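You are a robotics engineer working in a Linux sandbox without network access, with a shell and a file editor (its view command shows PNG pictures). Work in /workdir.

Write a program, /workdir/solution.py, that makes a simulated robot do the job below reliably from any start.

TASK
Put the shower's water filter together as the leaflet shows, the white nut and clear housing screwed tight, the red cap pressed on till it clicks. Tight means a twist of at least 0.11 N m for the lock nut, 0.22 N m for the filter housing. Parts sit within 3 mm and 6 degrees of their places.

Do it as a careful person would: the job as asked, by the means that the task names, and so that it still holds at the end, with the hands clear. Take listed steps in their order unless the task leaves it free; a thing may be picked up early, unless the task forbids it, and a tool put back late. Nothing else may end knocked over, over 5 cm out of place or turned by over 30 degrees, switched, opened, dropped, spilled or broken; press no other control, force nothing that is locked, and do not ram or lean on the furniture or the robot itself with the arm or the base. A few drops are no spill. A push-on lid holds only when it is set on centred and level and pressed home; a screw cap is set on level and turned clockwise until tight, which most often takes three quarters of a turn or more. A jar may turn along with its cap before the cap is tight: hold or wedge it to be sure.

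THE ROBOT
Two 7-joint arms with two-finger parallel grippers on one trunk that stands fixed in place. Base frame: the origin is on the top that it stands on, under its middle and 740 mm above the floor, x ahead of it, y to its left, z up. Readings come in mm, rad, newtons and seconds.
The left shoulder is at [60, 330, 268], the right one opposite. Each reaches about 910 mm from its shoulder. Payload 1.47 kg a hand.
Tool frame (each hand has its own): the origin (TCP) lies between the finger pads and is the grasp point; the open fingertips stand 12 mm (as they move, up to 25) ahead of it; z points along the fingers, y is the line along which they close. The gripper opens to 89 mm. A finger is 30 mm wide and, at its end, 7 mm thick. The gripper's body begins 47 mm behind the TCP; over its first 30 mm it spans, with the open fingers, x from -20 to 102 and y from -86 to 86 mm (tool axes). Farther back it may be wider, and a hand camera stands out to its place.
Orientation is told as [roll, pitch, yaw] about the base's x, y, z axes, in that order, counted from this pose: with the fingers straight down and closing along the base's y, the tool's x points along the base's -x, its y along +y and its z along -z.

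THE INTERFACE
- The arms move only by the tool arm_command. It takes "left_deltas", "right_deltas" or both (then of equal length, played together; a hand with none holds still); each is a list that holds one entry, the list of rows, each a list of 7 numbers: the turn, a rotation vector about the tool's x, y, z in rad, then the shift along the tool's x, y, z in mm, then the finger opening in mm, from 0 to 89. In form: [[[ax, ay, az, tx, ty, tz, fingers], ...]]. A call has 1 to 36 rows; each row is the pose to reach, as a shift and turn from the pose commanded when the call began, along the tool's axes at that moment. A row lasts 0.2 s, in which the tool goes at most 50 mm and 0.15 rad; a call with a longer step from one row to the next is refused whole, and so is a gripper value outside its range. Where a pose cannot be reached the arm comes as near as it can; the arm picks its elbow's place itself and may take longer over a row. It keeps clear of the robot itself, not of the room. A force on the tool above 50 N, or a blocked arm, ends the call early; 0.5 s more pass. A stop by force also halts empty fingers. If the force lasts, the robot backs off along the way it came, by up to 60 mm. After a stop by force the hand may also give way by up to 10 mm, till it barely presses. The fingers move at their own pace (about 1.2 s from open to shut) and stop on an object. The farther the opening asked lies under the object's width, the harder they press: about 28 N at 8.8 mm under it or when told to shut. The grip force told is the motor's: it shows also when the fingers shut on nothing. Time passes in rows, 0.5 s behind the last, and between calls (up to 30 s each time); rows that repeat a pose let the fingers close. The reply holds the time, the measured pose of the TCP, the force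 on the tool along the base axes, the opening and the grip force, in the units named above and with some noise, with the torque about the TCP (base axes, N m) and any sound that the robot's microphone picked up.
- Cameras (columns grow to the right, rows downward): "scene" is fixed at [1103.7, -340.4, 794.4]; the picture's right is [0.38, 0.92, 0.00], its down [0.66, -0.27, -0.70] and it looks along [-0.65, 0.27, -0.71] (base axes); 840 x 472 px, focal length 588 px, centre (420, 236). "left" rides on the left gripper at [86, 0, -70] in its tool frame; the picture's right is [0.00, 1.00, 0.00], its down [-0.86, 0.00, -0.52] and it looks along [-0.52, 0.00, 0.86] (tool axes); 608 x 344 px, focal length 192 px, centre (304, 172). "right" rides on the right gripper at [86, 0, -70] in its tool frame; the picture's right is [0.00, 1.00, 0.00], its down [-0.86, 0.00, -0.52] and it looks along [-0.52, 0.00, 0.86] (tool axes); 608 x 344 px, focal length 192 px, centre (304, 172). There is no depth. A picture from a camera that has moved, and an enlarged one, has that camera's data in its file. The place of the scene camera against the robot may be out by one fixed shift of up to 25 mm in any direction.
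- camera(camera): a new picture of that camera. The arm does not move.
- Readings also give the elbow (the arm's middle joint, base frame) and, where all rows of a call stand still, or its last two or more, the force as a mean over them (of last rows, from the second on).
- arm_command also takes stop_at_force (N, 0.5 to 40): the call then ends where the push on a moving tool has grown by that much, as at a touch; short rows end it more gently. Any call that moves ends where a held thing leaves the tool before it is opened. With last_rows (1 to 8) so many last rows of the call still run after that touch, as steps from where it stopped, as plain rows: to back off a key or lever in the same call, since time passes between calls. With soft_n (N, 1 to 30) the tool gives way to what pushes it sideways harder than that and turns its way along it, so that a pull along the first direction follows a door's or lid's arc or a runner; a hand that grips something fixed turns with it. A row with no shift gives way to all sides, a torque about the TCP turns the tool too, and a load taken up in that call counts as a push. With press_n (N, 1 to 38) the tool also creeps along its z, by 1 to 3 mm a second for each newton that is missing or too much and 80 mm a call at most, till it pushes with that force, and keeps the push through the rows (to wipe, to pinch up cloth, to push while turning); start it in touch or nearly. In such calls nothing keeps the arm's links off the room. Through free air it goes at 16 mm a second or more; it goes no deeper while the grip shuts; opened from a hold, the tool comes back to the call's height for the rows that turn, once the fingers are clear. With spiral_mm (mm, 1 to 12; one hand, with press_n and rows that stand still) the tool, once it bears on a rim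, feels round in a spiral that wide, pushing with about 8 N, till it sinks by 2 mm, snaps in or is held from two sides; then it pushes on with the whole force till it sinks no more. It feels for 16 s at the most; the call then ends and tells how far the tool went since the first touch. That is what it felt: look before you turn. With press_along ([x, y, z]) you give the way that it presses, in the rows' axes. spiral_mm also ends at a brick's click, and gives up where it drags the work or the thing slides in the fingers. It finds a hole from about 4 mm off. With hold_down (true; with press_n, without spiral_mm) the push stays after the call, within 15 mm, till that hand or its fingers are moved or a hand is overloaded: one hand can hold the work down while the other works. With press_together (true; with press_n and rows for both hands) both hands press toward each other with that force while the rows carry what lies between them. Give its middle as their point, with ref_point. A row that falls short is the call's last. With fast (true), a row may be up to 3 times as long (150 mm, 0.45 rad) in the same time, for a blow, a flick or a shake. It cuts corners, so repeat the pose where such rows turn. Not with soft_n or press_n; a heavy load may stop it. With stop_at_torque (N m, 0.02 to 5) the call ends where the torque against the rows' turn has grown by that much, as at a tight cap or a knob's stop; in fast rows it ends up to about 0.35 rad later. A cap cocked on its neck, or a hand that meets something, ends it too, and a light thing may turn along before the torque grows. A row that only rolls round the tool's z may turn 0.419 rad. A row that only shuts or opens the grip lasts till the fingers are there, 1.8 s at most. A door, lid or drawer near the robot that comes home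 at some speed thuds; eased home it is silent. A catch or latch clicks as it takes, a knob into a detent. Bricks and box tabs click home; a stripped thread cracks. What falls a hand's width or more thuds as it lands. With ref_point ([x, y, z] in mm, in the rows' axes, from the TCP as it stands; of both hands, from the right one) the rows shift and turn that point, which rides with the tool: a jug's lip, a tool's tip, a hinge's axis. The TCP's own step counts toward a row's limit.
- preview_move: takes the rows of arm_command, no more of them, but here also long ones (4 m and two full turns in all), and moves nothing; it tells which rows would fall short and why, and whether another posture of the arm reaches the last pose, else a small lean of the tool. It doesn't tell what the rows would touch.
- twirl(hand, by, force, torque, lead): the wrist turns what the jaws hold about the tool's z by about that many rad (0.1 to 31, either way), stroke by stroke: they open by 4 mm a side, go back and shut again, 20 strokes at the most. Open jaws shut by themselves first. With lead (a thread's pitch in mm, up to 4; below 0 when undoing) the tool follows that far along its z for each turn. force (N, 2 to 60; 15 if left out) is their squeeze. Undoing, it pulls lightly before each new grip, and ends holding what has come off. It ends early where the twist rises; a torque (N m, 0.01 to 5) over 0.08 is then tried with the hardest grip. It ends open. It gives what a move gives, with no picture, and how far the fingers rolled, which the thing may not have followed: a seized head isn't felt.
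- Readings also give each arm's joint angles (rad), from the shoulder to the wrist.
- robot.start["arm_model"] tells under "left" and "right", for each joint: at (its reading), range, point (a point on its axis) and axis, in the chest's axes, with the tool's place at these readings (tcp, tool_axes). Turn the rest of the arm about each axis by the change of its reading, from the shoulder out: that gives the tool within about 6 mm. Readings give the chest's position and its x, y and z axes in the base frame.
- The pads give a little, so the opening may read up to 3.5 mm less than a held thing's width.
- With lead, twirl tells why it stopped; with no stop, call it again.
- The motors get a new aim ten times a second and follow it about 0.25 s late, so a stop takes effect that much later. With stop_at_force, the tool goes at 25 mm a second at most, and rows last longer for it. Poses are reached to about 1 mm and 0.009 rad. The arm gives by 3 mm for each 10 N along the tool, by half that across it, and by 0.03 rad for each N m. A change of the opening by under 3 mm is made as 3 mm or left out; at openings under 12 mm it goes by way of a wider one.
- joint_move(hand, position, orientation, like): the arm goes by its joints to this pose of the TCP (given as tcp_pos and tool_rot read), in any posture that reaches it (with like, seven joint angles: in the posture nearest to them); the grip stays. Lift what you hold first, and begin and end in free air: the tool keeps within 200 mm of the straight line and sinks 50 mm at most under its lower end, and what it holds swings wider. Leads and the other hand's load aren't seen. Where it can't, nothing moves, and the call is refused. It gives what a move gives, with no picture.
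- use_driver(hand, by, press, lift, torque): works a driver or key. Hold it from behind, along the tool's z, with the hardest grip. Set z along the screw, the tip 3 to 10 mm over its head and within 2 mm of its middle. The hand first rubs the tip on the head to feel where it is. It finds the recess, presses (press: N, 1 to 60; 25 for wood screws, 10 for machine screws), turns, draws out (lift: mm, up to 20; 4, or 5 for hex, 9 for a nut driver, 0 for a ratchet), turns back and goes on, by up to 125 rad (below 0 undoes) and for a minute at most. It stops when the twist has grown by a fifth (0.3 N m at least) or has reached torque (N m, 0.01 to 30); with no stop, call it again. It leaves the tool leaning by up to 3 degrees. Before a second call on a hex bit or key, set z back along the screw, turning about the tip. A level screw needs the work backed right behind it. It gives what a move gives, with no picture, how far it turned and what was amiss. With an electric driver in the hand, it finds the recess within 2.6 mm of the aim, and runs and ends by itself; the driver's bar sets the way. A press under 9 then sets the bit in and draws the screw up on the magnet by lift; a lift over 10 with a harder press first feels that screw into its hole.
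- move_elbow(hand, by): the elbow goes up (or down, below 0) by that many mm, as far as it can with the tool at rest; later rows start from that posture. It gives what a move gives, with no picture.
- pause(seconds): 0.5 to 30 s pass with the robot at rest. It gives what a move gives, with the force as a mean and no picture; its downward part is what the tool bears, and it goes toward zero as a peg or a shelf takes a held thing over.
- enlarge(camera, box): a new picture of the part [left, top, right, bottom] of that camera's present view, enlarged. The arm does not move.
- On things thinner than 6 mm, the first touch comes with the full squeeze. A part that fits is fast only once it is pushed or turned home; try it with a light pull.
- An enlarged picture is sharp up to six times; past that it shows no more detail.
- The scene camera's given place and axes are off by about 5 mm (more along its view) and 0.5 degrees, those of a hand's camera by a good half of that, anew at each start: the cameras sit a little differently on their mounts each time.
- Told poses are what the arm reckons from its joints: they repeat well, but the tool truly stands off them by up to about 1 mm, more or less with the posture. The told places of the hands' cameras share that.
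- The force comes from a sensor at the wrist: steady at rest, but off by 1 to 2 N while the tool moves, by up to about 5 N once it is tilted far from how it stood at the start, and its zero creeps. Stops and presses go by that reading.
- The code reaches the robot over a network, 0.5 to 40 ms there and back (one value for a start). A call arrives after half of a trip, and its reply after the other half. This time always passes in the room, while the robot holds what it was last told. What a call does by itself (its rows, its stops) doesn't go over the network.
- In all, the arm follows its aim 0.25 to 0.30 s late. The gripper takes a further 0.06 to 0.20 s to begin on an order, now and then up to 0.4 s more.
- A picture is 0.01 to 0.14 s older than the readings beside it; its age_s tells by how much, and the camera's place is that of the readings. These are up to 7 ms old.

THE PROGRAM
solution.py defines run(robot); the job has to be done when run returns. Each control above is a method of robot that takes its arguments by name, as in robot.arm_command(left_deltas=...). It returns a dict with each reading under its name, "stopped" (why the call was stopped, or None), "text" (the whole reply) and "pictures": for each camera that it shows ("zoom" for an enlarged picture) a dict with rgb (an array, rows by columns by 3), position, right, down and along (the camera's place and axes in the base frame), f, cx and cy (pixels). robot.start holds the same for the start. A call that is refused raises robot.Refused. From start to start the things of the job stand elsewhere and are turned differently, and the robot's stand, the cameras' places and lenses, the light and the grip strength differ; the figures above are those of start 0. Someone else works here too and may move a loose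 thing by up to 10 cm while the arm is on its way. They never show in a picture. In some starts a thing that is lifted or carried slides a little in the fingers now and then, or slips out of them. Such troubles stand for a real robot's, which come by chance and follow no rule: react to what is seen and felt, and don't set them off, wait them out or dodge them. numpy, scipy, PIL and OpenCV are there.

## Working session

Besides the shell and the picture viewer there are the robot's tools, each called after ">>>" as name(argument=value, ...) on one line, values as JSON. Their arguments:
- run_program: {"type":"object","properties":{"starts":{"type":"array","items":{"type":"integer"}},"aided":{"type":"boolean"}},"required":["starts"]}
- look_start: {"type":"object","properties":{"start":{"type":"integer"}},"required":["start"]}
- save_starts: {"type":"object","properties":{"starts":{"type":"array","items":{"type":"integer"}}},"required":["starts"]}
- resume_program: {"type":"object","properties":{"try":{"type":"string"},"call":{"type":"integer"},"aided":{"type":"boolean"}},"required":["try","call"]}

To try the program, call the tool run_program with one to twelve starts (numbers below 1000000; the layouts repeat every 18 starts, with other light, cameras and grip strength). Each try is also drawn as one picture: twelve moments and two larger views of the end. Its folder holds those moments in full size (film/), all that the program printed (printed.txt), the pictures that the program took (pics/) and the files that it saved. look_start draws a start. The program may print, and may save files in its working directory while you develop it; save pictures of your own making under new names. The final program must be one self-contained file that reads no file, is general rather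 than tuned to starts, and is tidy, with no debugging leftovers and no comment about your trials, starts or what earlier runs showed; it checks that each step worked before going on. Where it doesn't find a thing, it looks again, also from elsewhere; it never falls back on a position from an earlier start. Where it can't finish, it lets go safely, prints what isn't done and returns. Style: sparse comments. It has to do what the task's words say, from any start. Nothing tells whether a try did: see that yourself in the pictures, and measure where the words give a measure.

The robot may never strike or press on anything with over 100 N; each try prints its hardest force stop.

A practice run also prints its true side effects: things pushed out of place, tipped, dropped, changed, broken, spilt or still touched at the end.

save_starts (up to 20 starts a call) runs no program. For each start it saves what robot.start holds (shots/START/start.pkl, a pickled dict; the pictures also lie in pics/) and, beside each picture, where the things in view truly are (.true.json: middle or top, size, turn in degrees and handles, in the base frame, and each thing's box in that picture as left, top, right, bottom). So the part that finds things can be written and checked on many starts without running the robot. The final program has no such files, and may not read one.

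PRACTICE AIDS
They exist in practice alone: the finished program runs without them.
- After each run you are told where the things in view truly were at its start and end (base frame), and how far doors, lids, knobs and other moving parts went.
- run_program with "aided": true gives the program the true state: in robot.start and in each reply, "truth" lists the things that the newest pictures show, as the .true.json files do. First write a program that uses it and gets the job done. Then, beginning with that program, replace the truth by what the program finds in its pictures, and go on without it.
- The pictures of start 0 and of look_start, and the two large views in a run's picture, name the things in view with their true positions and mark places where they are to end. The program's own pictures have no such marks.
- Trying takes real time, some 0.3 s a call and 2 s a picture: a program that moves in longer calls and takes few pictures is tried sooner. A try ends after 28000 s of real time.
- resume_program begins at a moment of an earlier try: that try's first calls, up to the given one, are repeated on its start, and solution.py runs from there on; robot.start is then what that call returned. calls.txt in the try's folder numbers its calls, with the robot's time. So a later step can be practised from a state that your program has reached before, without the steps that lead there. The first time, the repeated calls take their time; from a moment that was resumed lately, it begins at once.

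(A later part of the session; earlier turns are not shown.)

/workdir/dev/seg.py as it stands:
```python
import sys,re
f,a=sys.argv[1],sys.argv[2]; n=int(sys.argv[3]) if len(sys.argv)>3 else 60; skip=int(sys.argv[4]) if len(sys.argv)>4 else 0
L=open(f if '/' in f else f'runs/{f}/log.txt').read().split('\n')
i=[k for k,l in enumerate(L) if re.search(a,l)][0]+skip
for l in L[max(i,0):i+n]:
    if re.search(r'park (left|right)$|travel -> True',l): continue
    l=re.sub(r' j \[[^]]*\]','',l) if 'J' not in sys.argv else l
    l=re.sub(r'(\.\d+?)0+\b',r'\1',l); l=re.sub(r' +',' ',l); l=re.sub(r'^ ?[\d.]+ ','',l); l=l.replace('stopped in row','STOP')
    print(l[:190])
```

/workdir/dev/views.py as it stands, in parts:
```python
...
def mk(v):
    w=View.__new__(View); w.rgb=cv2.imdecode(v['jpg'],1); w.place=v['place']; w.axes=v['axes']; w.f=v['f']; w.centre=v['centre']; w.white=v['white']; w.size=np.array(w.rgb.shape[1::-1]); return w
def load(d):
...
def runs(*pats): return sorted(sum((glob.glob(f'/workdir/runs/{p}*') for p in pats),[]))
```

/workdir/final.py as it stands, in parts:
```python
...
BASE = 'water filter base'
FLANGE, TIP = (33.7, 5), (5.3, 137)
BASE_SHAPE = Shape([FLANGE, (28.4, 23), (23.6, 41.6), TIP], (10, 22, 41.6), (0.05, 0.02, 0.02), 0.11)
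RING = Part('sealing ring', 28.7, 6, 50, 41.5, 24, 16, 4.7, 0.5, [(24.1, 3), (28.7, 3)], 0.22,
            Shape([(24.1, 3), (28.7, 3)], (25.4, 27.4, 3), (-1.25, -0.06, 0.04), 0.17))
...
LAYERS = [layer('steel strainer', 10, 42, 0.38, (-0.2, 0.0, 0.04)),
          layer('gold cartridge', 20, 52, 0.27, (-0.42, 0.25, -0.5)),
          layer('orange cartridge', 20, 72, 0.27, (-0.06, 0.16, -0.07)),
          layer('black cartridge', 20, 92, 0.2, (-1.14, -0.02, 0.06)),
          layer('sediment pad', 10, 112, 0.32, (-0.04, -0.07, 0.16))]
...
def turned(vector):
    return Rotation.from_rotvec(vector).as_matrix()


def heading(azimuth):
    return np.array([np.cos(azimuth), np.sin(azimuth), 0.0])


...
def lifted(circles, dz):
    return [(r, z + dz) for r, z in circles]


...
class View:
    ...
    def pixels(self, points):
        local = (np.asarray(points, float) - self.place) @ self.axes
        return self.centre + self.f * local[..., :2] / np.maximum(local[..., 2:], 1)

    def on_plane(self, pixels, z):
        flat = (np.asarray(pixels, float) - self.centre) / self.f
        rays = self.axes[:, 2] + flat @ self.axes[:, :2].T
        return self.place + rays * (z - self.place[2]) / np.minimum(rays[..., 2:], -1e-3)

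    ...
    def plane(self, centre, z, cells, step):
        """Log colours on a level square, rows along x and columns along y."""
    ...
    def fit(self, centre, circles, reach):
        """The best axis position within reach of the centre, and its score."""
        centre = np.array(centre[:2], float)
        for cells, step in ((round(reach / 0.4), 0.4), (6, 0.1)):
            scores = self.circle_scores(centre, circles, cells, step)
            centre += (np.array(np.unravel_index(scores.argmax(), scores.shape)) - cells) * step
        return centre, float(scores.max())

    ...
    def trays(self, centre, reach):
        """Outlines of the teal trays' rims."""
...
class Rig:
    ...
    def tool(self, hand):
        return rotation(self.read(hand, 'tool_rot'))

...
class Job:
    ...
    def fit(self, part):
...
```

>>> run_program(starts=[45,48,4,5,14,6], aided=true)

```text
start 45: the program ran to its end; ended at 65 s after 55 calls; force stops 0; side effects: none; picture: runs/028_start45/film.png
truly, at the start (base frame, mm): water filter base middle [489.0, -164.0, 69.0], turned -176.0 degrees; sealing ring middle [652.0, -206.0, 14.0], turned 89.0 degrees; steel strainer middle [330.0, -160.0, 9.0], turned 86.0 degrees; gold cartridge middle [195.0, -236.0, 14.0], turned -7.0 degrees; orange cartridge middle [255.0, -154.0, 14.0], turned 86.0 degrees; black cartridge middle [324.0, -239.0, 14.0], turned 86.0 degrees; sediment pad middle [180.0, -149.0, 9.0], turned 86.0 degrees; lock nut middle [628.0, -125.0, 12.0], turned 89.0 degrees; filter housing middle [765.0, -152.0, 73.0], turned 89.0 degrees; dust cap middle [691.0, -126.0, 12.0], turned 89.0 degrees; small red t-shirt middle [296.0, 146.0, 11.0], its own corners (two of the hem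, then the upper outer ends) [[269.0, 255.0, 12.0], [343.0, 255.0, 8.0], [362.0, 176.0, 9.0], [231.0, 174.0, 11.0]], the middle of its top edge [291.0, 258.0, 8.0], 27% lying open; filter layer tray middle [252.0, -194.0, 7.0], turned -4.0 degrees; filter leaflet middle [710.0, 125.0, 133.0], turned -5.0 degrees; filter housing tray middle [703.0, -171.0, 7.0], turned -1.0 degrees
truly, at the end (base frame, mm): water filter base middle [489.0, -164.0, 69.0], turned -176.0 degrees; sealing ring middle [652.0, -206.0, 14.0], turned 89.0 degrees; steel strainer middle [330.0, -160.0, 9.0], turned 86.0 degrees; gold cartridge middle [195.0, -236.0, 14.0], turned -7.0 degrees; orange cartridge middle [255.0, -154.0, 14.0], turned 86.0 degrees; black cartridge middle [324.0, -239.0, 14.0], turned 86.0 degrees; sediment pad middle [180.0, -149.0, 9.0], turned 86.0 degrees; lock nut middle [628.0, -125.0, 12.0], turned 89.0 degrees; filter housing middle [765.0, -152.0, 73.0], turned 89.0 degrees; dust cap middle [691.0, -126.0, 12.0], turned 89.0 degrees; filter layer tray middle [252.0, -194.0, 7.0], turned -4.0 degrees; filter housing tray middle [703.0, -171.0, 7.0], turned -1.0 degrees; small red t-shirt middle [296.0, 146.0, 11.0], its own corners (two of the hem, then the upper outer ends) [[269.0, 255.0, 12.0], [343.0, 255.0, 8.0], [362.0, 176.0, 9.0], [231.0, 174.0, 11.0]], the middle of its top edge [291.0, 258.0, 8.0], 27% lying open
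t 64.6 real 114 cpu 9

start 48: the program ran to its end; ended at 81 s after 58 calls; force stops 0; side effects: none; picture: runs/028_start48/film.png
truly, at the start (base frame, mm): water filter base middle [519.0, 157.0, 69.0], turned -169.0 degrees; sealing ring middle [566.0, 310.0, 14.0], turned 180.0 degrees; steel strainer middle [490.0, -25.0, 9.0], turned -180.0 degrees; gold cartridge middle [586.0, -103.0, 14.0], turned -55.0 degrees; orange cartridge middle [490.0, -100.0, 14.0], turned -180.0 degrees; black cartridge middle [570.0, -25.0, 14.0], turned -180.0 degrees; sediment pad middle [422.0, -209.0, 5.0], turned 8.0 degrees; lock nut middle [485.0, 285.0, 12.0], turned 180.0 degrees; filter housing middle [510.0, 422.0, 73.0], turned 180.0 degrees; dust cap middle [485.0, 348.0, 12.0], turned 180.0 degrees; filter leaflet middle [259.0, 278.0, 133.0], turned 80.0 degrees; filter layer tray middle [530.0, -100.0, 7.0], turned 90.0 degrees; small red t-shirt middle [204.0, -54.0, 11.0], its own corners (two of the hem, then the upper outer ends) [[95.0, -81.0, 12.0], [95.0, -7.0, 8.0], [174.0, 12.0, 9.0], [176.0, -119.0, 11.0]], the middle of its top edge [92.0, -59.0, 8.0], 27% lying open; filter housing tray middle [530.0, 360.0, 7.0], turned 90.0 degrees
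truly, at the end (base frame, mm): water filter base middle [519.0, 157.0, 69.0], turned -169.0 degrees; sealing ring middle [566.0, 310.0, 14.0], turned 180.0 degrees; steel strainer middle [490.0, -25.0, 9.0], turned -180.0 degrees; gold cartridge middle [586.0, -103.0, 14.0], turned -55.0 degrees; orange cartridge middle [490.0, -100.0, 14.0], turned -180.0 degrees; black cartridge middle [570.0, -25.0, 14.0], turned -180.0 degrees; sediment pad middle [422.0, -209.0, 5.0], turned 8.0 degrees; lock nut middle [485.0, 285.0, 12.0], turned 180.0 degrees; filter housing middle [510.0, 422.0, 73.0], turned 180.0 degrees; dust cap middle [485.0, 348.0, 12.0], turned 180.0 degrees; filter layer tray middle [530.0, -100.0, 7.0], turned 90.0 degrees; small red t-shirt middle [204.0, -54.0, 11.0], its own corners (two of the hem, then the upper outer ends) [[95.0, -81.0, 12.0], [95.0, -7.0, 8.0], [174.0, 12.0, 9.0], [176.0, -119.0, 11.0]], the middle of its top edge [92.0, -59.0, 8.0], 27% lying open; filter housing tray middle [530.0, 360.0, 7.0], turned 90.0 degrees; filter leaflet middle [262.0, 277.0, 133.0], turned 79.0 degrees
t 80.6 real 123 cpu 11

start 4: the program ran to its end; ended at 66 s after 55 calls; force stops 0; side effects: none; picture: runs/028_start4/film.png
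truly, at the start (base frame, mm): water filter base middle [462.0, -177.0, 69.0], turned -150.0 degrees; sealing ring middle [660.0, -216.0, 14.0], turned 90.0 degrees; steel strainer middle [339.0, -188.0, 9.0], turned 81.0 degrees; gold cartridge middle [180.0, -72.0, 10.0], turned -96.0 degrees; orange cartridge middle [265.0, -176.0, 14.0], turned 81.0 degrees; black cartridge middle [326.0, -267.0, 14.0], turned 81.0 degrees; sediment pad middle [191.0, -164.0, 9.0], turned 81.0 degrees; lock nut middle [635.0, -135.0, 12.0], turned 90.0 degrees; filter housing middle [772.0, -160.0, 73.0], turned 90.0 degrees; dust cap middle [698.0, -135.0, 12.0], turned 90.0 degrees; filter leaflet middle [658.0, 125.0, 133.0], turned 3.0 degrees; small red t-shirt middle [296.0, 146.0, 11.0], its own corners (two of the hem, then the upper outer ends) [[269.0, 255.0, 12.0], [343.0, 255.0, 8.0], [362.0, 176.0, 9.0], [231.0, 174.0, 11.0]], the middle of its top edge [291.0, 258.0, 8.0], 27% lying open; filter layer tray middle [258.0, -216.0, 7.0], turned -9.0 degrees
truly, at the end (base frame, mm): water filter base middle [462.0, -177.0, 69.0], turned -150.0 degrees; sealing ring middle [660.0, -216.0, 14.0], turned 90.0 degrees; steel strainer middle [339.0, -188.0, 9.0], turned 81.0 degrees; gold cartridge middle [180.0, -72.0, 10.0], turned -96.0 degrees; orange cartridge middle [265.0, -176.0, 14.0], turned 81.0 degrees; black cartridge middle [326.0, -267.0, 14.0], turned 81.0 degrees; sediment pad middle [191.0, -164.0, 9.0], turned 81.0 degrees; lock nut middle [635.0, -135.0, 12.0], turned 90.0 degrees; filter housing middle [772.0, -160.0, 73.0], turned 90.0 degrees; dust cap middle [698.0, -135.0, 12.0], turned 90.0 degrees; filter layer tray middle [258.0, -216.0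, 7.0], turned -9.0 degrees; filter housing tray middle [710.0, -180.0, 7.0], turned 0.0 degrees
t 66.1 real 112 cpu 9

start 5: the program ran to its end; ended at 82 s after 61 calls; force stops 0; side effects: none; picture: runs/028_start5/film.png
truly, at the start (base frame, mm): water filter base middle [440.0, -154.0, 69.0], turned -131.0 degrees; sealing ring middle [653.0, -204.0, 14.0], turned 93.0 degrees; steel strainer middle [325.0, -140.0, 9.0], turned 90.0 degrees; gold cartridge middle [165.0, -72.0, 10.0], turned 114.0 degrees; orange cartridge middle [250.0, -140.0, 14.0], turned 90.0 degrees; black cartridge middle [325.0, -220.0, 14.0], turned 90.0 degrees; sediment pad middle [175.0, -193.0, 9.0], turned -56.0 degrees; lock nut middle [624.0, -124.0, 12.0], turned 93.0 degrees; filter housing middle [762.0, -143.0, 73.0], turned 93.0 degrees; dust cap middle [687.0, -121.0, 12.0], turned 93.0 degrees; small red t-shirt middle [296.0, 146.0, 11.0], its own corners (two of the hem, then the upper outer ends) [[269.0, 255.0, 12.0], [343.0, 255.0, 8.0], [362.0, 176.0, 9.0], [231.0, 174.0, 11.0]], the middle of its top edge [291.0, 258.0, 8.0], 27% lying open; filter leaflet middle [671.0, 128.0, 133.0], turned -16.0 degrees; filter layer tray middle [250.0, -180.0, 7.0], turned 0.0 degrees
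truly, at the end (base frame, mm): water filter base middle [440.0, -154.0, 69.0], turned -131.0 degrees; sealing ring middle [653.0, -204.0, 14.0], turned 93.0 degrees; steel strainer middle [325.0, -140.0, 9.0], turned 90.0 degrees; gold cartridge middle [165.0, -72.0, 10.0], turned 114.0 degrees; orange cartridge middle [250.0, -140.0, 14.0], turned 90.0 degrees; black cartridge middle [325.0, -220.0, 14.0], turned 90.0 degrees; sediment pad middle [175.0, -193.0, 9.0], turned -56.0 degrees; lock nut middle [624.0, -124.0, 12.0], turned 93.0 degrees; filter housing middle [762.0, -143.0, 73.0], turned 93.0 degrees; dust cap middle [687.0, -121.0, 12.0], turned 93.0 degrees; filter layer tray middle [250.0, -180.0, 7.0], turned 0.0 degrees; small red t-shirt middle [296.0, 146.0, 11.0], its own corners (two of the hem, then the upper outer ends) [[269.0, 255.0, 12.0], [343.0, 255.0, 8.0], [362.0, 176.0, 9.0], [231.0, 174.0, 11.0]], the middle of its top edge [291.0, 258.0, 8.0], 27% lying open; filter housing tray middle [701.0, -165.0, 7.0], turned 3.0 degrees
t 82.4 real 134 cpu 10

start 14: the program ran to its end; ended at 83 s after 64 calls; force stops 0; side effects: none; picture: runs/028_start14/film.png
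truly, at the start (base frame, mm): water filter base middle [528.0, -123.0, 69.0], turned -81.0 degrees; sealing ring middle [660.0, -216.0, 14.0], turned 90.0 degrees; steel strainer middle [338.0, -175.0, 9.0], turned 82.0 degrees; gold cartridge middle [216.0, -250.0, 14.0], turned 50.0 degrees; orange cartridge middle [264.0, -165.0, 14.0], turned 82.0 degrees; black cartridge middle [328.0, -255.0, 14.0], turned 82.0 degrees; sediment pad middle [190.0, -155.0, 9.0], turned 82.0 degrees; lock nut middle [635.0, -135.0, 12.0], turned 90.0 degrees; filter housing middle [772.0, -160.0, 73.0], turned 90.0 degrees; dust cap middle [698.0, -135.0, 12.0], turned 90.0 degrees; small red t-shirt middle [296.0, 146.0, 11.0], its own corners (two of the hem, then the upper outer ends) [[269.0, 255.0, 12.0], [343.0, 255.0, 8.0], [362.0, 176.0, 9.0], [231.0, 174.0, 11.0]], the middle of its top edge [291.0, 258.0, 8.0], 27% lying open; filter layer tray middle [259.0, -205.0, 7.0], turned -8.0 degrees
truly, at the end (base frame, mm): water filter base middle [528.0, -123.0, 69.0], turned -81.0 degrees; sealing ring middle [660.0, -216.0, 14.0], turned 90.0 degrees; steel strainer middle [338.0, -175.0, 9.0], turned 82.0 degrees; gold cartridge middle [216.0, -250.0, 14.0], turned 50.0 degrees; orange cartridge middle [264.0, -165.0, 14.0], turned 82.0 degrees; black cartridge middle [328.0, -255.0, 14.0], turned 82.0 degrees; sediment pad middle [190.0, -155.0, 9.0], turned 82.0 degrees; lock nut middle [635.0, -135.0, 12.0], turned 90.0 degrees; filter housing middle [772.0, -160.0, 73.0], turned 90.0 degrees; dust cap middle [698.0, -135.0, 12.0], turned 90.0 degrees; filter layer tray middle [259.0, -205.0, 7.0], turned -8.0 degrees; filter housing tray middle [710.0,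 -180.0, 7.0], turned 0.0 degrees; small red t-shirt middle [296.0, 146.0, 11.0], its own corners (two of the hem, then the upper outer ends) [[269.0, 255.0, 12.0], [343.0, 255.0, 8.0], [362.0, 176.0, 9.0], [231.0, 174.0, 11.0]], the middle of its top edge [291.0, 258.0, 8.0], 27% lying open
t 83.4 real 136 cpu 10

start 6: the program ran to its end; ended at 84 s after 63 calls; force stops 0; side effects: none; picture: runs/028_start6/film.png
truly, at the start (base frame, mm): water filter base middle [485.0, -145.0, 69.0], turned 95.0 degrees; sealing ring middle [651.0, -209.0, 14.0], turned 90.0 degrees; steel strainer middle [326.0, -138.0, 9.0], turned 91.0 degrees; gold cartridge middle [197.0, -210.0, 14.0], turned 81.0 degrees; orange cartridge middle [251.0, -139.0, 14.0], turned 91.0 degrees; black cartridge middle [327.0, -218.0, 14.0], turned 91.0 degrees; sediment pad middle [176.0, -140.0, 9.0], turned 91.0 degrees; lock nut middle [627.0, -127.0, 12.0], turned 90.0 degrees; filter housing middle [763.0, -153.0, 73.0], turned 90.0 degrees; dust cap middle [690.0, -128.0, 12.0], turned 90.0 degrees; filter layer tray middle [251.0, -179.0, 7.0], turned 1.0 degrees; filter leaflet middle [708.0, 145.0, 133.0], turned -6.0 degrees; small red t-shirt middle [296.0, 146.0, 11.0], its own corners (two of the hem, then the upper outer ends) [[269.0, 255.0, 12.0], [343.0, 255.0, 8.0], [362.0, 176.0, 9.0], [231.0, 174.0, 11.0]], the middle of its top edge [291.0, 258.0, 8.0], 27% lying open; filter housing tray middle [701.0, -173.0, 7.0], turned 0.0 degrees
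truly, at the end (base frame, mm): water filter base middle [485.0, -145.0, 69.0], turned 95.0 degrees; sealing ring middle [651.0, -209.0, 14.0], turned 90.0 degrees; steel strainer middle [326.0, -138.0, 9.0], turned 91.0 degrees; gold cartridge middle [197.0, -210.0, 14.0], turned 81.0 degrees; orange cartridge middle [251.0, -139.0, 14.0], turned 91.0 degrees; black cartridge middle [327.0, -218.0, 14.0], turned 91.0 degrees; sediment pad middle [176.0, -140.0, 9.0], turned 91.0 degrees; lock nut middle [627.0, -127.0, 12.0], turned 90.0 degrees; filter housing middle [763.0, -153.0, 73.0], turned 90.0 degrees; dust cap middle [690.0, -128.0, 12.0], turned 90.0 degrees; filter layer tray middle [251.0, -179.0, 7.0], turned 1.0 degrees; small red t-shirt middle [296.0, 146.0, 11.0], its own corners (two of the hem, then the upper outer ends) [[269.0, 255.0, 12.0], [343.0, 255.0, 8.0], [362.0, 176.0, 9.0], [231.0, 174.0, 11.0]], the middle of its top edge [291.0, 258.0, 8.0], 27% lying open; filter housing tray middle [701.0, -173.0, 7.0], turned 0.0 degrees
t 84.0 real 137 cpu 10
```

```bash
cd /workdir/dev; cat > t12.py <<'E'
from views import *
np.set_printoptions(precision=1,suppress=True,linewidth=200)
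def corrected(view,tool,e):
    view=copy(view); view.place=view.place+tool@e[:3]; view.axes=turned(tool@e[3:])@view.axes; return view
D={}
for d in runs('028'):
    V=pickle.load(open(d+'/V.pkl','rb')); T={}
    for v in load(d): T.update(v['truth'])
    B=np.array(T[BASE][:2]); cal=[];test=[]
    for v in V:
        if v['camera']=='scene' or v['point'][2]==40: continue
        w=mk(v)
        if v['point'][2] in(75,82):
            rough,s=w.fit(B,BASE_SHAPE.circles,8); o={}
            for c in (TIP,FLANGE,(23.6,41.6),(28.4,23)):
                xy,s=w.fit(rough,[c],2.8); o[c[1]]=(w.pixels(np.r_[xy,c[1]]),s,xy-B)
            (cal if v['point'][2]==75 else test).append((w,v['tool'],o,B))
        else:
            n=min((LAYERS[2].name,LAYERS[3].name),key=lambda n:np.linalg.norm(np.array(T[n][:2])-v['point'][:2]))
            xy,s=w.fit(v['point'],lifted(LAYERS[2].edges,4),8); P=np.array(T[n][:2])
            test.append((w,v['tool'],{24:(w.pixels(np.r_[xy,24]),s,xy-P)},P))
    D[d]=(cal,test,B)
def solve(cal,B,idx,zs,sig=0.4):
    def m(x):
        r=[(corrected(cal[i][0],cal[i][1],x[:6]).on_plane(cal[i][2][z][0],z)[:2]-x[6:])/sig for i in idx for z in zs]
        return np.r_[np.ravel(r),x[:3]/3,x[3:6]/0.005]
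    return least_squares(m,np.r_[np.zeros(6),B],x_scale='jac')
if __name__=='__main__':
  for d,(cal,test,B) in D.items():
    print(d[-8:],len(cal),len(test))
    for name,idx,zs in (('raw',[],[]),('all',range(7),(137,5)),('all3',range(7),(137,5,41.6)),('first5',range(5),(137,5)),('up4',range(1,5),(137,5)),('tip',range(7),(137,))):
        r=solve(cal,B,idx,zs); x=r.x
        e=[np.linalg.norm(corrected(w,t,x[:6]).on_plane(o[max(o)][0],max(o))[:2]-P) for w,t,o,P in test]
        print(f'  {name:7}',x[:3],x[3:6]*1e3,x[6:]-B,'rms %.2f'%(0.4*np.sqrt(np.mean(r.fun[:-6]**2)) if len(idx) else 0),np.array(e))
E
python3 t12.py
```

```text
_start14 7 7
  raw     [0. 0. 0.] [0. 0. 0.] [0. 0.] rms 0.00 [3.4 2.3 1.9 2.  2.2 3.6 2.7]
  all     [ 2.3  1.4 -4.7] [2.9 5.1 3.1] [1.3 1.1] rms 0.30 [2.1 1.3 2.  1.3 1.6 2.8 1.8]
  all3    [ 2.5  1.1 -4.6] [2.2 3.7 1.1] [1.2 1.2] rms 0.39 [2.1 1.3 2.  1.1 1.5 2.7 1.8]
  first5  [ 1.8  1.  -4.3] [1.6 5.9 3.6] [1.3 1. ] rms 0.28 [2.3 1.4 1.8 1.5 1.7 3.  1.9]
  up4     [ 2.6  0.9 -5. ] [1.7 3.8 1.4] [1.2 1.2] rms 0.25 [2.2 1.5 1.8 1.2 1.3 2.9 1.5]
  tip     [ 3.4  0.8 -5. ] [0.9 0.2 0.3] [1.2 1.3] rms 0.21 [2.1 1.4 1.9 0.9 1.1 2.8 1.5]
8_start4 7 5
  raw     [0. 0. 0.] [0. 0. 0.] [0. 0.] rms 0.00 [0.6 3.4 4.1 4.  3.5]
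  all     [-4.1  2.6  5.1] [0.6 4.  3.6] [-1.3  0.3] rms 0.52 [2.6 2.9 1.3 2.1 1.3]
  all3    [-4.5  2.6  5.3] [0.4 5.5 3.2] [-1.3  0.2] rms 0.51 [2.7 3.  1.3 1.8 1.2]
  first5  [-4.3  2.5  5.6] [-0.   4.3  4.6] [-1.3  0.2] rms 0.58 [2.5 2.9 1.4 1.9 1.1]
  up4     [-2.2  2.5  3. ] [ 1.7 -1.1 -2.4] [-1.9  0.4] rms 0.21 [2.4 2.6 1.4 3.4 2.5]
  tip     [-3.3  2.5  4.1] [0.4 3.1 1.7] [-1.3  0.3] rms 0.47 [2.4 2.6 1.3 2.4 1.7]
_start45 7 5
  raw     [0. 0. 0.] [0. 0. 0.] [0. 0.] rms 0.00 [2.5 2.6 2.2 1.2 1.2]
  all     [-3.7  1.2  4.6] [-1.  -2.7  3.5] [-0.2  0.4] rms 0.26 [0.4 0.2 0.5 0.6 0.5]
  all3    [-3.8  1.   4.7] [-1.4 -1.9  2.5] [-0.2  0.3] rms 0.35 [0.4 0.2 0.5 0.4 0.5]
  first5  [-3.6  1.3  4.7] [-0.8 -3.   4.2] [-0.2  0.4] rms 0.27 [0.3 0.1 0.5 0.6 0.5]
  up4     [-3.   0.8  4.2] [-1.2 -4.6 -0.8] [-0.4  0.4] rms 0.20 [0.3 0.1 0.4 0.8 0.2]
  tip     [-3.6  1.   4. ] [-0.7 -0.9  0.8] [-0.2  0.3] rms 0.13 [0.3 0.  0.4 0.4 0.3]
_start48 7 7
  raw     [0. 0. 0.] [0. 0. 0.] [0. 0.] rms 0.00 [5.  3.3 0.2 3.2 3.2 3.  3. ]
  all     [ 3.2  1.  -5. ] [ 7.9  6.5 -4.8] [1.1 2.2] rms 0.40 [2.7 2.6 2.  3.  2.4 3.1 2.3]
  all3    [ 3.2  1.  -5.2] [ 7.2  6.9 -4.3] [1.1 2.1] rms 0.39 [2.6 2.6 2.1 3.  2.5 3.  2.3]
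  first5  [ 3.7  1.6 -5. ] [ 8.6  5.  -1. ] [1.1 2. ] rms 0.31 [2.3 2.5 2.3 2.9 2.4 3.  2.3]
  up4     [ 3.1  1.8 -4.6] [8.9 6.6 1.1] [1. 2.] rms 0.30 [2.5 2.4 2.1 2.9 2.6 2.9 2.4]
  tip     [ 3.   0.4 -4.7] [ 2.5  6.5 -2.4] [1.1 2. ] rms 0.21 [2.7 2.5 2.  3.1 2.7 2.9 2.5]
8_start5 7 7
  raw     [0. 0. 0.] [0. 0. 0.] [0. 0.] rms 0.00 [2.3 2.6 1.8 2.3 3.3 2.7 3.5]
  all     [-1.1  0.1 -2.6] [-3.6  1.4 -2.6] [1.2 0.7] rms 0.36 [1.5 0.7 1.2 0.9 0.8 0.9 0.9]
  all3    [-1.2 -0.  -2.4] [-4.3  0.9 -3.3] [1.2 0.7] rms 0.33 [1.6 0.6 1.2 0.9 0.8 0.9 0.9]
  first5  [ 0.1  0.3 -4. ] [-3.  -0.7 -3.6] [1.2 1. ] rms 0.29 [1.2 1.1 1.4 1.2 0.3 1.1 0.4]
  up4     [ 0.   0.8 -4.1] [-2.5 -0.3  2.1] [1.4 1.1] rms 0.24 [1.1 1.1 1.5 1.4 0.2 1.3 0.3]
  tip     [-1.2  0.5 -2.3] [-2.8  0.9 -0.9] [1.2 0.6] rms 0.11 [1.5 0.6 1.3 0.8 0.9 0.9 1. ]
8_start6 7 7
  raw     [0. 0. 0.] [0. 0. 0.] [0. 0.] rms 0.00 [1.2 0.7 1.3 0.7 1.9 1.4 1.3]
  all     [-0.4  0.7 -2.2] [5.4 1.5 0.1] [-0.7 -0.4] rms 0.40 [0.3 0.3 1.1 1.2 1.5 0.9 1.3]
  all3    [-0.3  0.7 -2.1] [5.3 1.1 0.6] [-0.7 -0.4] rms 0.36 [0.3 0.3 1.1 1.2 1.5 0.8 1.3]
  first5  [ 0.   0.3 -2.2] [ 5.4  0.5 -4.9] [-0.9 -0.2] rms 0.35 [0.6 0.4 1.2 1.3 1.3 1.  1.1]
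  up4     [-0.3  0.8 -2.2] [5.3 1.9 2.2] [-0.6 -0.2] rms 0.24 [0.5 0.2 1.1 0.9 1.6 0.7 1.3]
  tip     [-0.5  0.4 -1.7] [1.8 1.2 2. ] [-0.6 -0.3] rms 0.22 [0.3 0.3 1.  1.  1.6 0.7 1.3]
```

```bash
cd /workdir; python3 dev/seg.py 027_start47 "place gold" 16 | cut -c1-210; echo; python3 dev/seg.py 027_start10 "measure_axis" 44 7 | grep -v "  \. pic" | cut -c1-150 | head -34; echo;  python3 dev/seg.py 027_start13 "drag" 9 | cut -c1-150; grep "truth sedi" runs/027_start13/log.txt | head -7
```

```text
#79 place gold cartridge
#79 carry gold cartridge
#80 . preview right hand would fall short: row 3, 4, 5, 6, 7, 8 (row 3: the arm would meet the robot's body; short by 37.0 mm and 0.419 rad; another posture of the arm reaches the last
#82 . arm r 36 [238.5,-236.0,192.7] F [0.0,-0.1,0.4] M 0.0 w 16.1 STOP 5 (right hand): the held thing left the tool; the commanded pose is now the 
#82 !! travel Retry('the gold cartridge slipped out of the fingers')
#82 !! first_reached Retry('the gold cartridge slipped out of the fingers')
#82 !! carry Retry('the gold cartridge slipped out of the fingers')
#82 !! place Retry('the gold cartridge slipped out of the fingers')
#82 put_back
#83 . arm r 1 [238.6,-236.0,192.6] F [-0.2,0.1,0.5] M 0.01 w 27.6 
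#84 . arm r 1 [238.4,-236.1,205.5] F [0.1,0.0,0.4] M -0.01 w 27.6 
#84 pick gold cartridge
#84 approach gold cartridge
#84 glance right [228.05, -295.2] gold cartridge 220
#85 . pic 20 {camera:right, box:[35,21,575,327]} 

#36 measure_hold sealing ring
#37 . pic 12 {camera:right, box:[159,170,370,289]} 
#37 truth sealing ring [412.0,-222.0,150.0] [145.0,154.0] tilt 2
#37 fit [410.13, -222.11, 146.12] [[24.1,151.119],[28.7,151.119]] 9 -> [[413.53, -220.71],0.549]
#37 lower sealing ring [490.12, -181.14] 0.498
#38 . arm r 4 [496.9,-208.0,171.8] F [0.2,-0.7,-0.1] M 0.06 w 4.3 
#39 . arm r 1 [496.2,-206.9,172.7] F [-0.1,0.2,0.1] M -0.02 w 4.3 
#40 . arm r 1 [495.7,-208.8,171.4] F [0.6,0.1,-0.1] M 0.01 w 4.3 
#41 . arm r 1 [496.1,-207.6,172.2] F [0.4,-0.1,-0.2] M 0.03 w 4.3 
#42 . arm r 19 {stop_at_f:3} [496.2,-208.4,82.0] F [-0.1,-0.2,-0.1] M 0.02 w 4.3 
#43 . arm r 5 {stop_at_f:3} [495.4,-207.3,75.3] F [0.0,-0.3,0.6] M 0.03 w 4.3 
#44 . arm r 1 {stop_at_f:3} [496.6,-207.5,73.4] F [0.2,-0.2,0.3] M 0.03 w 4.3 
#45 . arm r 5 {stop_at_f:3} [495.5,-207.7,70.1] F [-0.2,0.0,0.7] M 0.0 w 4.3 STOP 5 (right hand): the force on the tool changed by as much as was aske
#45 <- lower True
#46 . arm r 1 [495.7,-207.8,70.4] F [0.8,-0.3,1.6] M -0.01 w 13.6 
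#47 . arm r 5 [494.9,-207.6,204.1] F [0.0,0.2,-0.4] M -0.02 w 13.9 
#47 sits sealing ring
#49 . arm r 3 [446.9,-204.3,205.8] F [0.5,-0.1,0.4] M 0.05 w 60.5 
#50 . pic 13 {camera:right, box:[255,155,354,212]} 
#50 truth water filter base [490.0,-181.0,69.0] [0.0,137.0] tilt 0
#50 truth sealing ring [491.0,-180.0,27.0] [24.0,30.0] tilt 0
#50 fit [490.12, -181.14] [[24.1,27],[28.7,27]] 8 -> [[491.12, -179.64],0.614]
#50 <- sits True
#50 fit steel strainer
#50 pick steel strainer
#50 approach steel strainer
#50 pickings -> [St(1.9,r,1.76,0),St(2.0,r,1.58,0),St(2.0,r,1.93,0),St(2.1,r,2.11,0)..48]
#52 . arm r 11 [344.5,-222.6,204.6] F [0.3,0.1,-0.2] M 0.05 w 88.7 
#52 first_reached -> St(1.9,r,1.76,0)
#52 glance right [335.0, -174.5] steel strainer
#53 . pic 14 {camera:right, box:[131,86,476,281]} 
#53 find -> {steel str:[[336.0, -173.5],0.64], orange ca:[[263.0, -155.5],0.62], black car:[[318.0, -250.5],0.394]}
#53 <- glance True
#53 pickings -> [St(1.7,r,1.93,0),St(1.7,r,2.11,0),St(1.7,r,1.76,0),St(2.1,r,2.28,0)..29]

#157 drag sediment pad [162.1, -115.1, 0.0] -2.967 0
#158 . arm r 1 [167.0,-114.0,53.7] F [-0.5,0.1,0.4] M 0.04 w 53.6 
#159 . arm r 1 [167.1,-113.9,53.4] F [-0.5,0.1,0.1] M 0.03 w 0.0 
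#160 . arm r 15 {stop_at_f:2} [166.9,-114.2,42.0] F [-0.7,-0.1,0.5] M 0.01 w 0.0 STOP 10 (right hand): the force on the tool changed by as much as was
#161 . arm r 8 [180.5,-127.0,42.4] F [-3.9,4.0,7.0] M 0.0 w 0.0 
#162 . arm r 1 [181.2,-128.1,60.5] F [-0.1,0.6,-0.3] M 0.05 w 0.0 
#162 !! pick Retry('the sediment pad lay too near the rim of a tray and was slid clear')
#162 put_back
#163 . arm r 1 [180.8,-128.0,60.3] F [-0.3,0.2,-0.1] M 0.03 w 12.0 
 189.9 #157     truth sediment pad [160.000,-115.000,9.000] [4.000,14.000] tilt 0
 210.6 #171     truth sediment pad [170.000,-125.000,9.000] [4.000,14.000] tilt 0
 230.7 #185     truth sediment pad [181.000,-136.000,9.000] [4.000,14.000] tilt 0
 238.7 #192      truth sediment pad [559.000,-228.000,151.000] [146.000,156.000] tilt 0
 249.6 #203     truth sediment pad [510.000,-175.000,117.000] [112.000,122.000] tilt 0
 265.7 #216       truth sediment pad [510.000,-175.000,117.000] [112.000,122.000] tilt 0
 389.1 #275       truth sediment pad [512.000,-177.000,117.000] [112.000,122.000] tilt 0
```

```bash
cd /workdir; python3 - <<'E'
import sys; sys.path.insert(0,'dev')
from views import *
ims=[]
for v in load('runs/027_start13'):
    if v['ctx']=='glance' and v['part'].name.startswith('sedi'):
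        w=mk(v); c=np.array([200.,-150]); im=np.clip(np.exp(w.plane(c,13,170,0.6)+w.white)-12,0,255).astype(np.uint8).copy()
        for t in w.trays(v['point'][:2],140):
            cv2.polylines(im,[np.int32(((t-c)/0.6+170)[:,::-1])],True,(255,0,0),1)
        ims.append(im)
for v in load('runs/027_start47'):
    if v['ctx']=='glance' and v['part'].name.startswith('gold') and v['n']==85:
        w=mk(v); c=np.array([290.,-230]); ims.append(np.clip(np.exp(w.plane(c,21,170,0.6)+w.white)-12,0,255).astype(np.uint8))
cv2.imwrite('/tmp/m.png',np.hstack(ims)[...,::-1])
E
python3 dev/seg.py 027_start10 "place filter" 60 | grep -v "  \. pic" | cut -c1-150 | sed -n '/measure_axis/,$p' | head -36
```

```text
#260 measure_axis
#261 . pic 46 {camera:right, box:[242,117,369,188]} 
#261 truth water filter base [495.0,-179.0,69.0] [0.0,137.0] tilt 0
#261 truth gold cartridge [496.0,-179.0,62.0] [52.0,72.0] tilt 0
#261 truth orange cartridge [496.0,-179.0,82.0] [72.0,92.0] tilt 0
#261 truth black cartridge [496.0,-179.0,102.0] [92.0,112.0] tilt 0
#261 truth sediment pad [496.0,-179.0,117.0] [112.0,122.0] tilt 0
#261 truth lock nut [495.0,-179.0,130.0] [122.0,138.0] tilt 0
#261 fit [499.2, -178.9] [[6.1,138],[14,138],[33.7,5]] 10 -> [[495.4, -179.2],0.59]
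#261 fit [495.4, -179.2] [[6.1,138],[14,138]] 1.6 -> [[494.7, -179.1],0.714]
#261 <- measure_axis [494.7, -179.1]
#261 <- carry [[494.7, -179.1],0.238]
#261 measure_hold filter housing
#262 . pic 47 {camera:right, box:[193,197,415,323]} 
#262 truth filter housing [410.0,-199.0,214.0] [145.0,284.0] tilt 0
#262 fit [411.24, -198.76, 145.99] [[10.45,283.989]] 9 -> [[413.24, -198.16],0.474]
#262 lower filter housing [494.7, -179.1] 0.238
#263 . arm r 3 [490.9,-179.7,240.9] F [0.7,-0.2,-1.4] M 0.04 w 56.7 
#264 . arm r 1 [489.4,-180.1,240.9] F [0.2,-0.4,-1.4] M 0.04 w 56.7 
#265 . arm r 1 [490.2,-180.7,241.4] F [0.3,0.1,-1.3] M 0.0 w 56.7 
#266 . arm r 1 [490.0,-180.5,241.1] F [0.9,-0.1,-1.3] M 0.04 w 56.7 
#267 . arm r 4 {stop_at_f:3} [489.5,-180.1,222.5] F [0.2,-0.4,-1.1] M 0.05 w 56.7 
#268 . arm r 4 {stop_at_f:3} [490.0,-179.5,220.0] F [0.4,0.0,-0.1] M -0.01 w 56.7 STOP 4 (right hand): the force on the tool changed by as much as was
#269 . arm r 1 [489.9,-179.6,223.6] F [0.4,0.1,-1.6] M 0.02 w 56.7 
#270 . arm r 1 [490.9,-180.1,223.5] F [0.9,-0.5,-1.4] M 0.08 w 56.7 
#271 . arm r 5 {stop_at_f:3} [491.9,-179.9,220.0] F [1.1,0.3,-1.6] M 0.02 w 56.7 STOP 5 (right hand): the force on the tool changed by as much as was 
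#272 . arm r 1 [491.5,-180.7,223.7] F [0.8,-0.2,-1.4] M 0.04 w 56.7 
#273 . arm r 1 [489.0,-180.3,224.0] F [0.4,-0.2,-1.4] M 0.03 w 56.7 
#274 . arm r 1 {stop_at_f:3} [488.9,-180.2,222.8] F [0.8,-0.2,-1.2] M 0.05 w 56.7 
#275 . arm r 4 {stop_at_f:3} [488.3,-180.7,220.0] F [0.4,0.0,0.0] M 0.04 w 56.7 STOP 4 (right hand): the force on the tool changed by as much as was a
#276 . arm r 1 [488.8,-179.5,223.6] F [0.2,-0.6,-1.6] M 0.08 w 56.7 
#277 . arm r 1 [490.4,-178.8,223.5] F [0.9,-0.3,-1.4] M 0.06 w 56.7 
#278 . arm r 1 [489.3,-179.6,223.9] F [0.6,-0.7,-1.3] M 0.09 w 56.7 
#279 . arm r 1 [489.5,-178.3,223.4] F [0.5,-0.3,-1.5] M 0.04 w 56.7 
#280 . arm r 5 {stop_at_f:3} [490.4,-179.0,217.2] F [1.1,0.0,-1.1] M 0.05 w 56.7 
#281 . arm r 16 {stop_at_f:3} [490.7,-179.1,209.9] F [0.4,-0.1,-1.4] M 0.04 w 56.7 STOP 3 (right hand): the force on the tool changed by as much as wa
```

View /tmp/m.png

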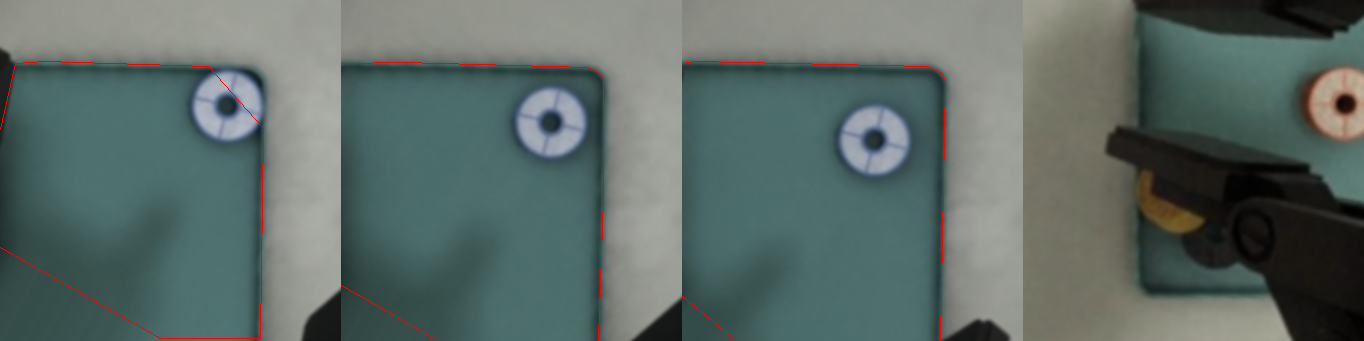

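```bash
cd /workdir; python3 dev/seg.py 027_start71 "place steel" 75 | grep -v "  \. pic" | cut -c1-150 | sed -n '/measure_axis/,$p' | grep -v "truth seal\|preview" | head -48
```

```text
#98 measure_axis
#99 . pic 22 {camera:right, box:[219,103,387,199]} 
#99 truth water filter base [534.0,-20.0,69.0] [0.0,137.0] tilt 0
#99 fit [532.62, -20.18] [[33.7,5],[28.4,23],[23.6,41.6],[5.3,137]] 10 -> [[534.22, -19.38],0.559]
#99 fit [534.22, -19.38] [[5.3,137]] 1.6 -> [[534.12, -19.48],0.62]
#99 <- measure_axis [534.12, -19.48]
#99 <- carry [[534.12, -19.48],0.758]
#99 measure_hold steel strainer
#100 . pic 23 {camera:right, box:[215,179,390,278]} 
#100 truth steel strainer [479.0,-70.0,146.0] [140.0,151.0] tilt 1
#100 fit [480.29, -70.04, 145.99] [[6.4,155.986],[19.45,155.986],[21.05,155.986]] 9 -> [[479.19, -69.44],0.459]
#100 lower steel strainer [534.12, -19.48] 0.758
#101 . arm r 3 [532.4,-22.9,173.4] F [-0.6,-0.3,-0.1] M -0.01 w 40.8 
#102 . arm r 1 [531.5,-23.5,173.4] F [-0.6,0.0,0.0] M -0.02 w 40.8 
#103 . arm r 1 {stop_at_f:3} [531.9,-23.0,170.7] F [-0.5,0.0,0.1] M -0.02 w 40.8 
#104 . arm r 5 {stop_at_f:3} [531.7,-23.2,164.4] F [-0.6,-0.1,0.1] M -0.02 w 40.8 
#105 . arm r 18 {stop_at_f:8} [532.4,-22.0,77.4] F [-0.3,0.3,2.9] M 0.02 w 40.8 
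#106 . arm r 6 {stop_at_f:3} [532.5,-22.0,77.5] F [-0.3,-0.2,0.7] M -0.01 w 40.8 STOP 3 (right hand): the force on the tool changed by as much as was 
#106 <- lower True
#107 . arm r 1 [532.9,-22.5,77.3] F [-0.1,0.0,0.3] M -0.01 w 54.0 
#108 . arm r 4 [533.2,-23.3,205.3] F [-0.5,0.0,0.1] M -0.04 w 54.0 
#108 sits steel strainer
#110 . arm r 3 [497.4,-53.8,205.2] F [-0.4,0.2,0.2] M -0.03 w 60.0 
#111 . pic 24 {camera:right, box:[249,151,357,212]} 
#111 truth water filter base [562.0,-11.0,69.0] [0.0,137.0] tilt 0
#111 fit [534.12, -19.48] [[6.4,52],[19.45,52],[21.05,52]] 8 -> [[542.72, -16.28],0.121]
#111 <- sits False
#111 put_back
#112 . arm r 1 [497.4,-53.8,205.1] F [-0.3,0.0,0.4] M -0.01 w 72.0 
#113 . arm r 1 [497.5,-53.8,205.1] F [-0.3,0.2,0.1] M -0.03 w 72.0 
#113 stand_by right
#115 . arm r 1 [482.6,-67.4,205.4] F [-0.3,0.2,0.1] M -0.03 w 88.8 
#115 first_reached -> St(0.7,r,0.76,0)
#115 glance right [534.12, -19.48] water filter base
#116 . pic 25 {camera:right, box:[133,71,474,265]} 
#116 truth water filter base [562.0,-11.0,69.0] [0.0,137.0] tilt 0
#116 find -> {water fil:[[561.12, -10.48],0.359], steel str:[[494.12, -42.48],0.355], black car:[[552.12, -120.48],0.338]}
#116 <- glance True
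#116 <- stand_by [561.12, -10.48]
#116 sits steel strainer
#118 . arm r 3 [525.9,-44.9,204.8] F [-0.3,-0.1,0.0] M -0.02 w 60.0 
#119 . pic 26 {camera:right, box:[248,151,357,212]} 
#119 truth water filter base [562.0,-11.0,69.0] [0.0,137.0] tilt 0
#119 fit [561.12, -10.48] [[6.4,52],[19.45,52],[21.05,52]] 8 -> [[563.82, -12.58],0.179]
#119 <- sits False
#119 pick steel strainer
#119 approach steel strainer
#119 pickings -> [St(8.8,r,1.23,0),St(9.6,r,0.88,0),St(9.7,r,1.06,0),St(9.7,r,1.41,0)..31]
```

```bash
cd /workdir; python3 - <<'E'
import sys; sys.path.insert(0,'dev')
from views import *
ims=[]
for r,n in (('027_start45',68),('027_start10',50)):
  for v in load('runs/'+r):
    if v['n']==n: ims.append(cv2.resize(mk(v).rgb,(608,344)))
cv2.imwrite('/tmp/m.png',np.hstack(ims)[...,::-1])
E
sed -n '60,72p' runs/027_start45/calls.txt | cut -c1-120; grep -h -B3 "<- sits" runs/02[567]*/log.txt | grep -A2 "truth sealing ring.*tilt" | grep "24.100,27" | sed 's/.*\],//' | sort | tr '\n' ' '
```

```text
60 84.7 s arm_command
61 86.0 s arm_command
62 86.8 s arm_command
63 88.3 s arm_command
64 89.2 s arm_command
65 90.8 s arm_command
66 90.8 s preview_move
67 91.9 s arm_command
68 91.9 s enlarge
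69 92.3 s preview_move
70 95.2 s arm_command
71 95.2 s enlarge
72 95.8 s preview_move
0.391] 0.504] 0.523] 0.523] 0.526] 0.531] 0.532] 0.537] 0.545] 0.549] 0.549] 0.552] 0.557] 0.569] 0.575] 0.581] 0.599] 0.604] 0.608] 0.609] 0.614] 0.619] 0.621] 0.625] 0.628] 0.631] 0.650] 
```

View /tmp/m.png

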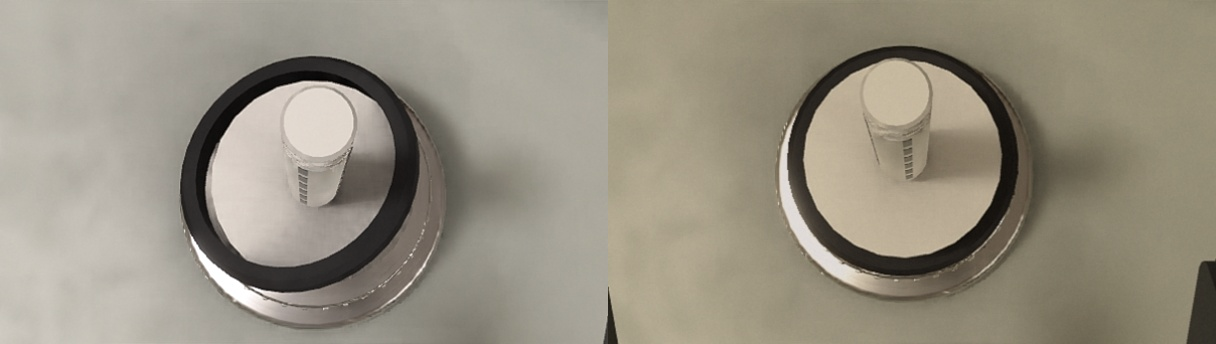

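```bash
cd /workdir/dev; cat > t13.py <<'E'
from views import *
for d in runs('021','025','026','027'):
    for v in load(d):
        if v['ctx']=='sits' and v['part'] is RING:
            w=mk(v); ax,s=w.fit(v['point'],[TIP],9); ax2,s2=w.fit(v['point'],BASE_SHAPE.circles,9)
            light=w.plane(ax,41.6,50,0.5).mean(-1); an=np.arange(72)*np.pi/36
            out=[]
            for r in (38,42):
                l=np.array([light[tuple(50+np.round(r*heading(a)[:2]).astype(int))] for a in an]); out.append(np.round(np.sort(l)[[0,6,36]],2))
            l=np.array([w.plane(ax,27,60,0.5).mean(-1)[tuple(60+np.round(54*heading(a)[:2]).astype(int))] for a in an])
            print(d[-11:],np.round(ax-v['point'][:2],1),round(s,2),np.round(ax2-ax,1),*out,np.round(np.median(l),2))
E
python3 t13.py
```

```text
/021_start1 [-0.2  1.4] 0.7 [0.1 0.2] [-0.14 -0.02  0.19] [-0.13  0.01  0.19] -1.14
021_start12 [ 1.2 -1.1] 0.68 [ 0.3 -0.1] [-0.46 -0.36 -0.28] [-0.45 -0.35 -0.27] -1.63
/021_start2 [-7.5 -1.3] 0.79 [ 0.  -0.3] [-1.51 -1.42 -0.06] [-1.47 -1.33 -0.08] -1.35
/021_start3 [-1.2  1. ] 0.74 [-0.1  0.1] [-0.13  0.02  0.19] [-0.11  0.07  0.19] -1.14
/025_start0 [-1.2  0.9] 0.71 [0.3 0.5] [-0.23 -0.08  0.14] [-0.22 -0.03  0.14] -1.21
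025_start17 [ 0.8 -0.5] 0.72 [-0.2  0. ] [-0.49 -0.43 -0.32] [-0.5  -0.42 -0.32] -1.67
/025_start4 [-0.7  0.9] 0.77 [-0.1  0.1] [-0.22 -0.08  0.11] [-0.22 -0.02  0.11] -1.14
/025_start5 [5.  1.4] 0.75 [0.3 0.1] [-0.22 -0.08  0.13] [-0.21 -0.05  0.13] -1.19
/025_start6 [-0.6  1.2] 0.74 [-0.1  0. ] [-0.12  0.02  0.21] [-0.12  0.04  0.22] -1.1
/025_start7 [-1.2  1.8] 0.7 [0.1 0.4] [-0.23 -0.05  0.13] [-0.22 -0.08  0.13] -1.18
/025_start8 [ 1.7 -1. ] 0.7 [-0.2 -0.2] [-0.23 -0.08  0.11] [-0.22 -0.07  0.12] -1.3
/025_start9 [ 0.2 -0.3] 0.71 [-0.4 -0.1] [-0.28 -0.14  0.07] [-0.27 -0.1   0.08] -0.25
/025_start9 [ 1.8 -1.5] 0.71 [-0.1  0. ] [-0.25 -0.12  0.1 ] [-0.25 -0.08  0.1 ] -1.23
026_start10 [1.8 1.3] 0.76 [ 0.1 -0.1] [-0.2  -0.05  0.18] [-0.2  -0.01  0.19] -1.2
026_start11 [-1.3  1.3] 0.77 [0.  0.3] [-0.3  -0.16  0.04] [-0.29 -0.13  0.04] -1.22
026_start13 [0.7 0. ] 0.75 [-0.1  0.1] [-0.33 -0.15  0.04] [-0.32 -0.12  0.04] -1.27
026_start14 [-0.3  1.1] 0.76 [0.1 0. ] [-0.28 -0.14  0.08] [-0.27 -0.11  0.08] -1.21
026_start15 [3.3 1.7] 0.71 [0.4 0.3] [-0.18 -0.03  0.15] [-0.17 -0.    0.15] -1.19
026_start16 [-0.4  3. ] 0.72 [0.  0.1] [-0.19 -0.04  0.16] [-0.18  0.01  0.16] -1.16
026_start37 [ 0.5 -1.5] 0.75 [-0.1 -0.1] [-0.24 -0.09  0.13] [-0.23 -0.05  0.13] -1.17
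/026_start6 [-0.3  1.2] 0.72 [-0.1  0.2] [-0.12  0.01  0.21] [-0.12  0.05  0.21] -1.12
/026_start7 [-1.2  1.7] 0.74 [0.  0.4] [-0.21 -0.06  0.14] [-0.21 -0.06  0.14] -1.16
027_start10 [0.7 1.8] 0.69 [ 0.  -0.4] [-0.21 -0.07  0.13] [-0.2  -0.07  0.13] -1.21
027_start13 [2.2 0.7] 0.76 [-0.1 -0.1] [-0.36 -0.18  0.  ] [-0.35 -0.15  0.01] -1.32
027_start40 [2.9 1.5] 0.74 [0.4 0.2] [-0.24 -0.09  0.12] [-0.23 -0.05  0.13] -1.21
027_start41 [3.4 1. ] 0.8 [0.1 0.2] [-0.19 -0.04  0.18] [-0.18  0.    0.19] -1.17
027_start42 [-1.4  2. ] 0.75 [-0.1  0.1] [-0.23 -0.07  0.16] [-0.22 -0.01  0.16] -1.16
027_start45 [ 0.6 -5.3] 0.77 [0. 0.] [-1.67 -1.36  0.02] [-1.65 -1.46 -0.01] -0.5
027_start47 [ 1.  -2.6] 0.76 [0.1 0.2] [-0.23 -0.08  0.12] [-0.23 -0.04  0.13] -1.15
027_start48 [ 0.5 -1.1] 0.74 [0.1 0. ] [-0.27 -0.21 -0.12] [-0.27 -0.2  -0.12] -1.49
027_start56 [1.3 1. ] 0.77 [ 0.1 -0. ] [-0.19 -0.07  0.16] [-0.17 -0.03  0.17] -1.13
027_start71 [ 1.2 -0.3] 0.75 [-0.2 -0.2] [-0.35 -0.17  0.05] [-0.35 -0.11  0.05] -1.29
```

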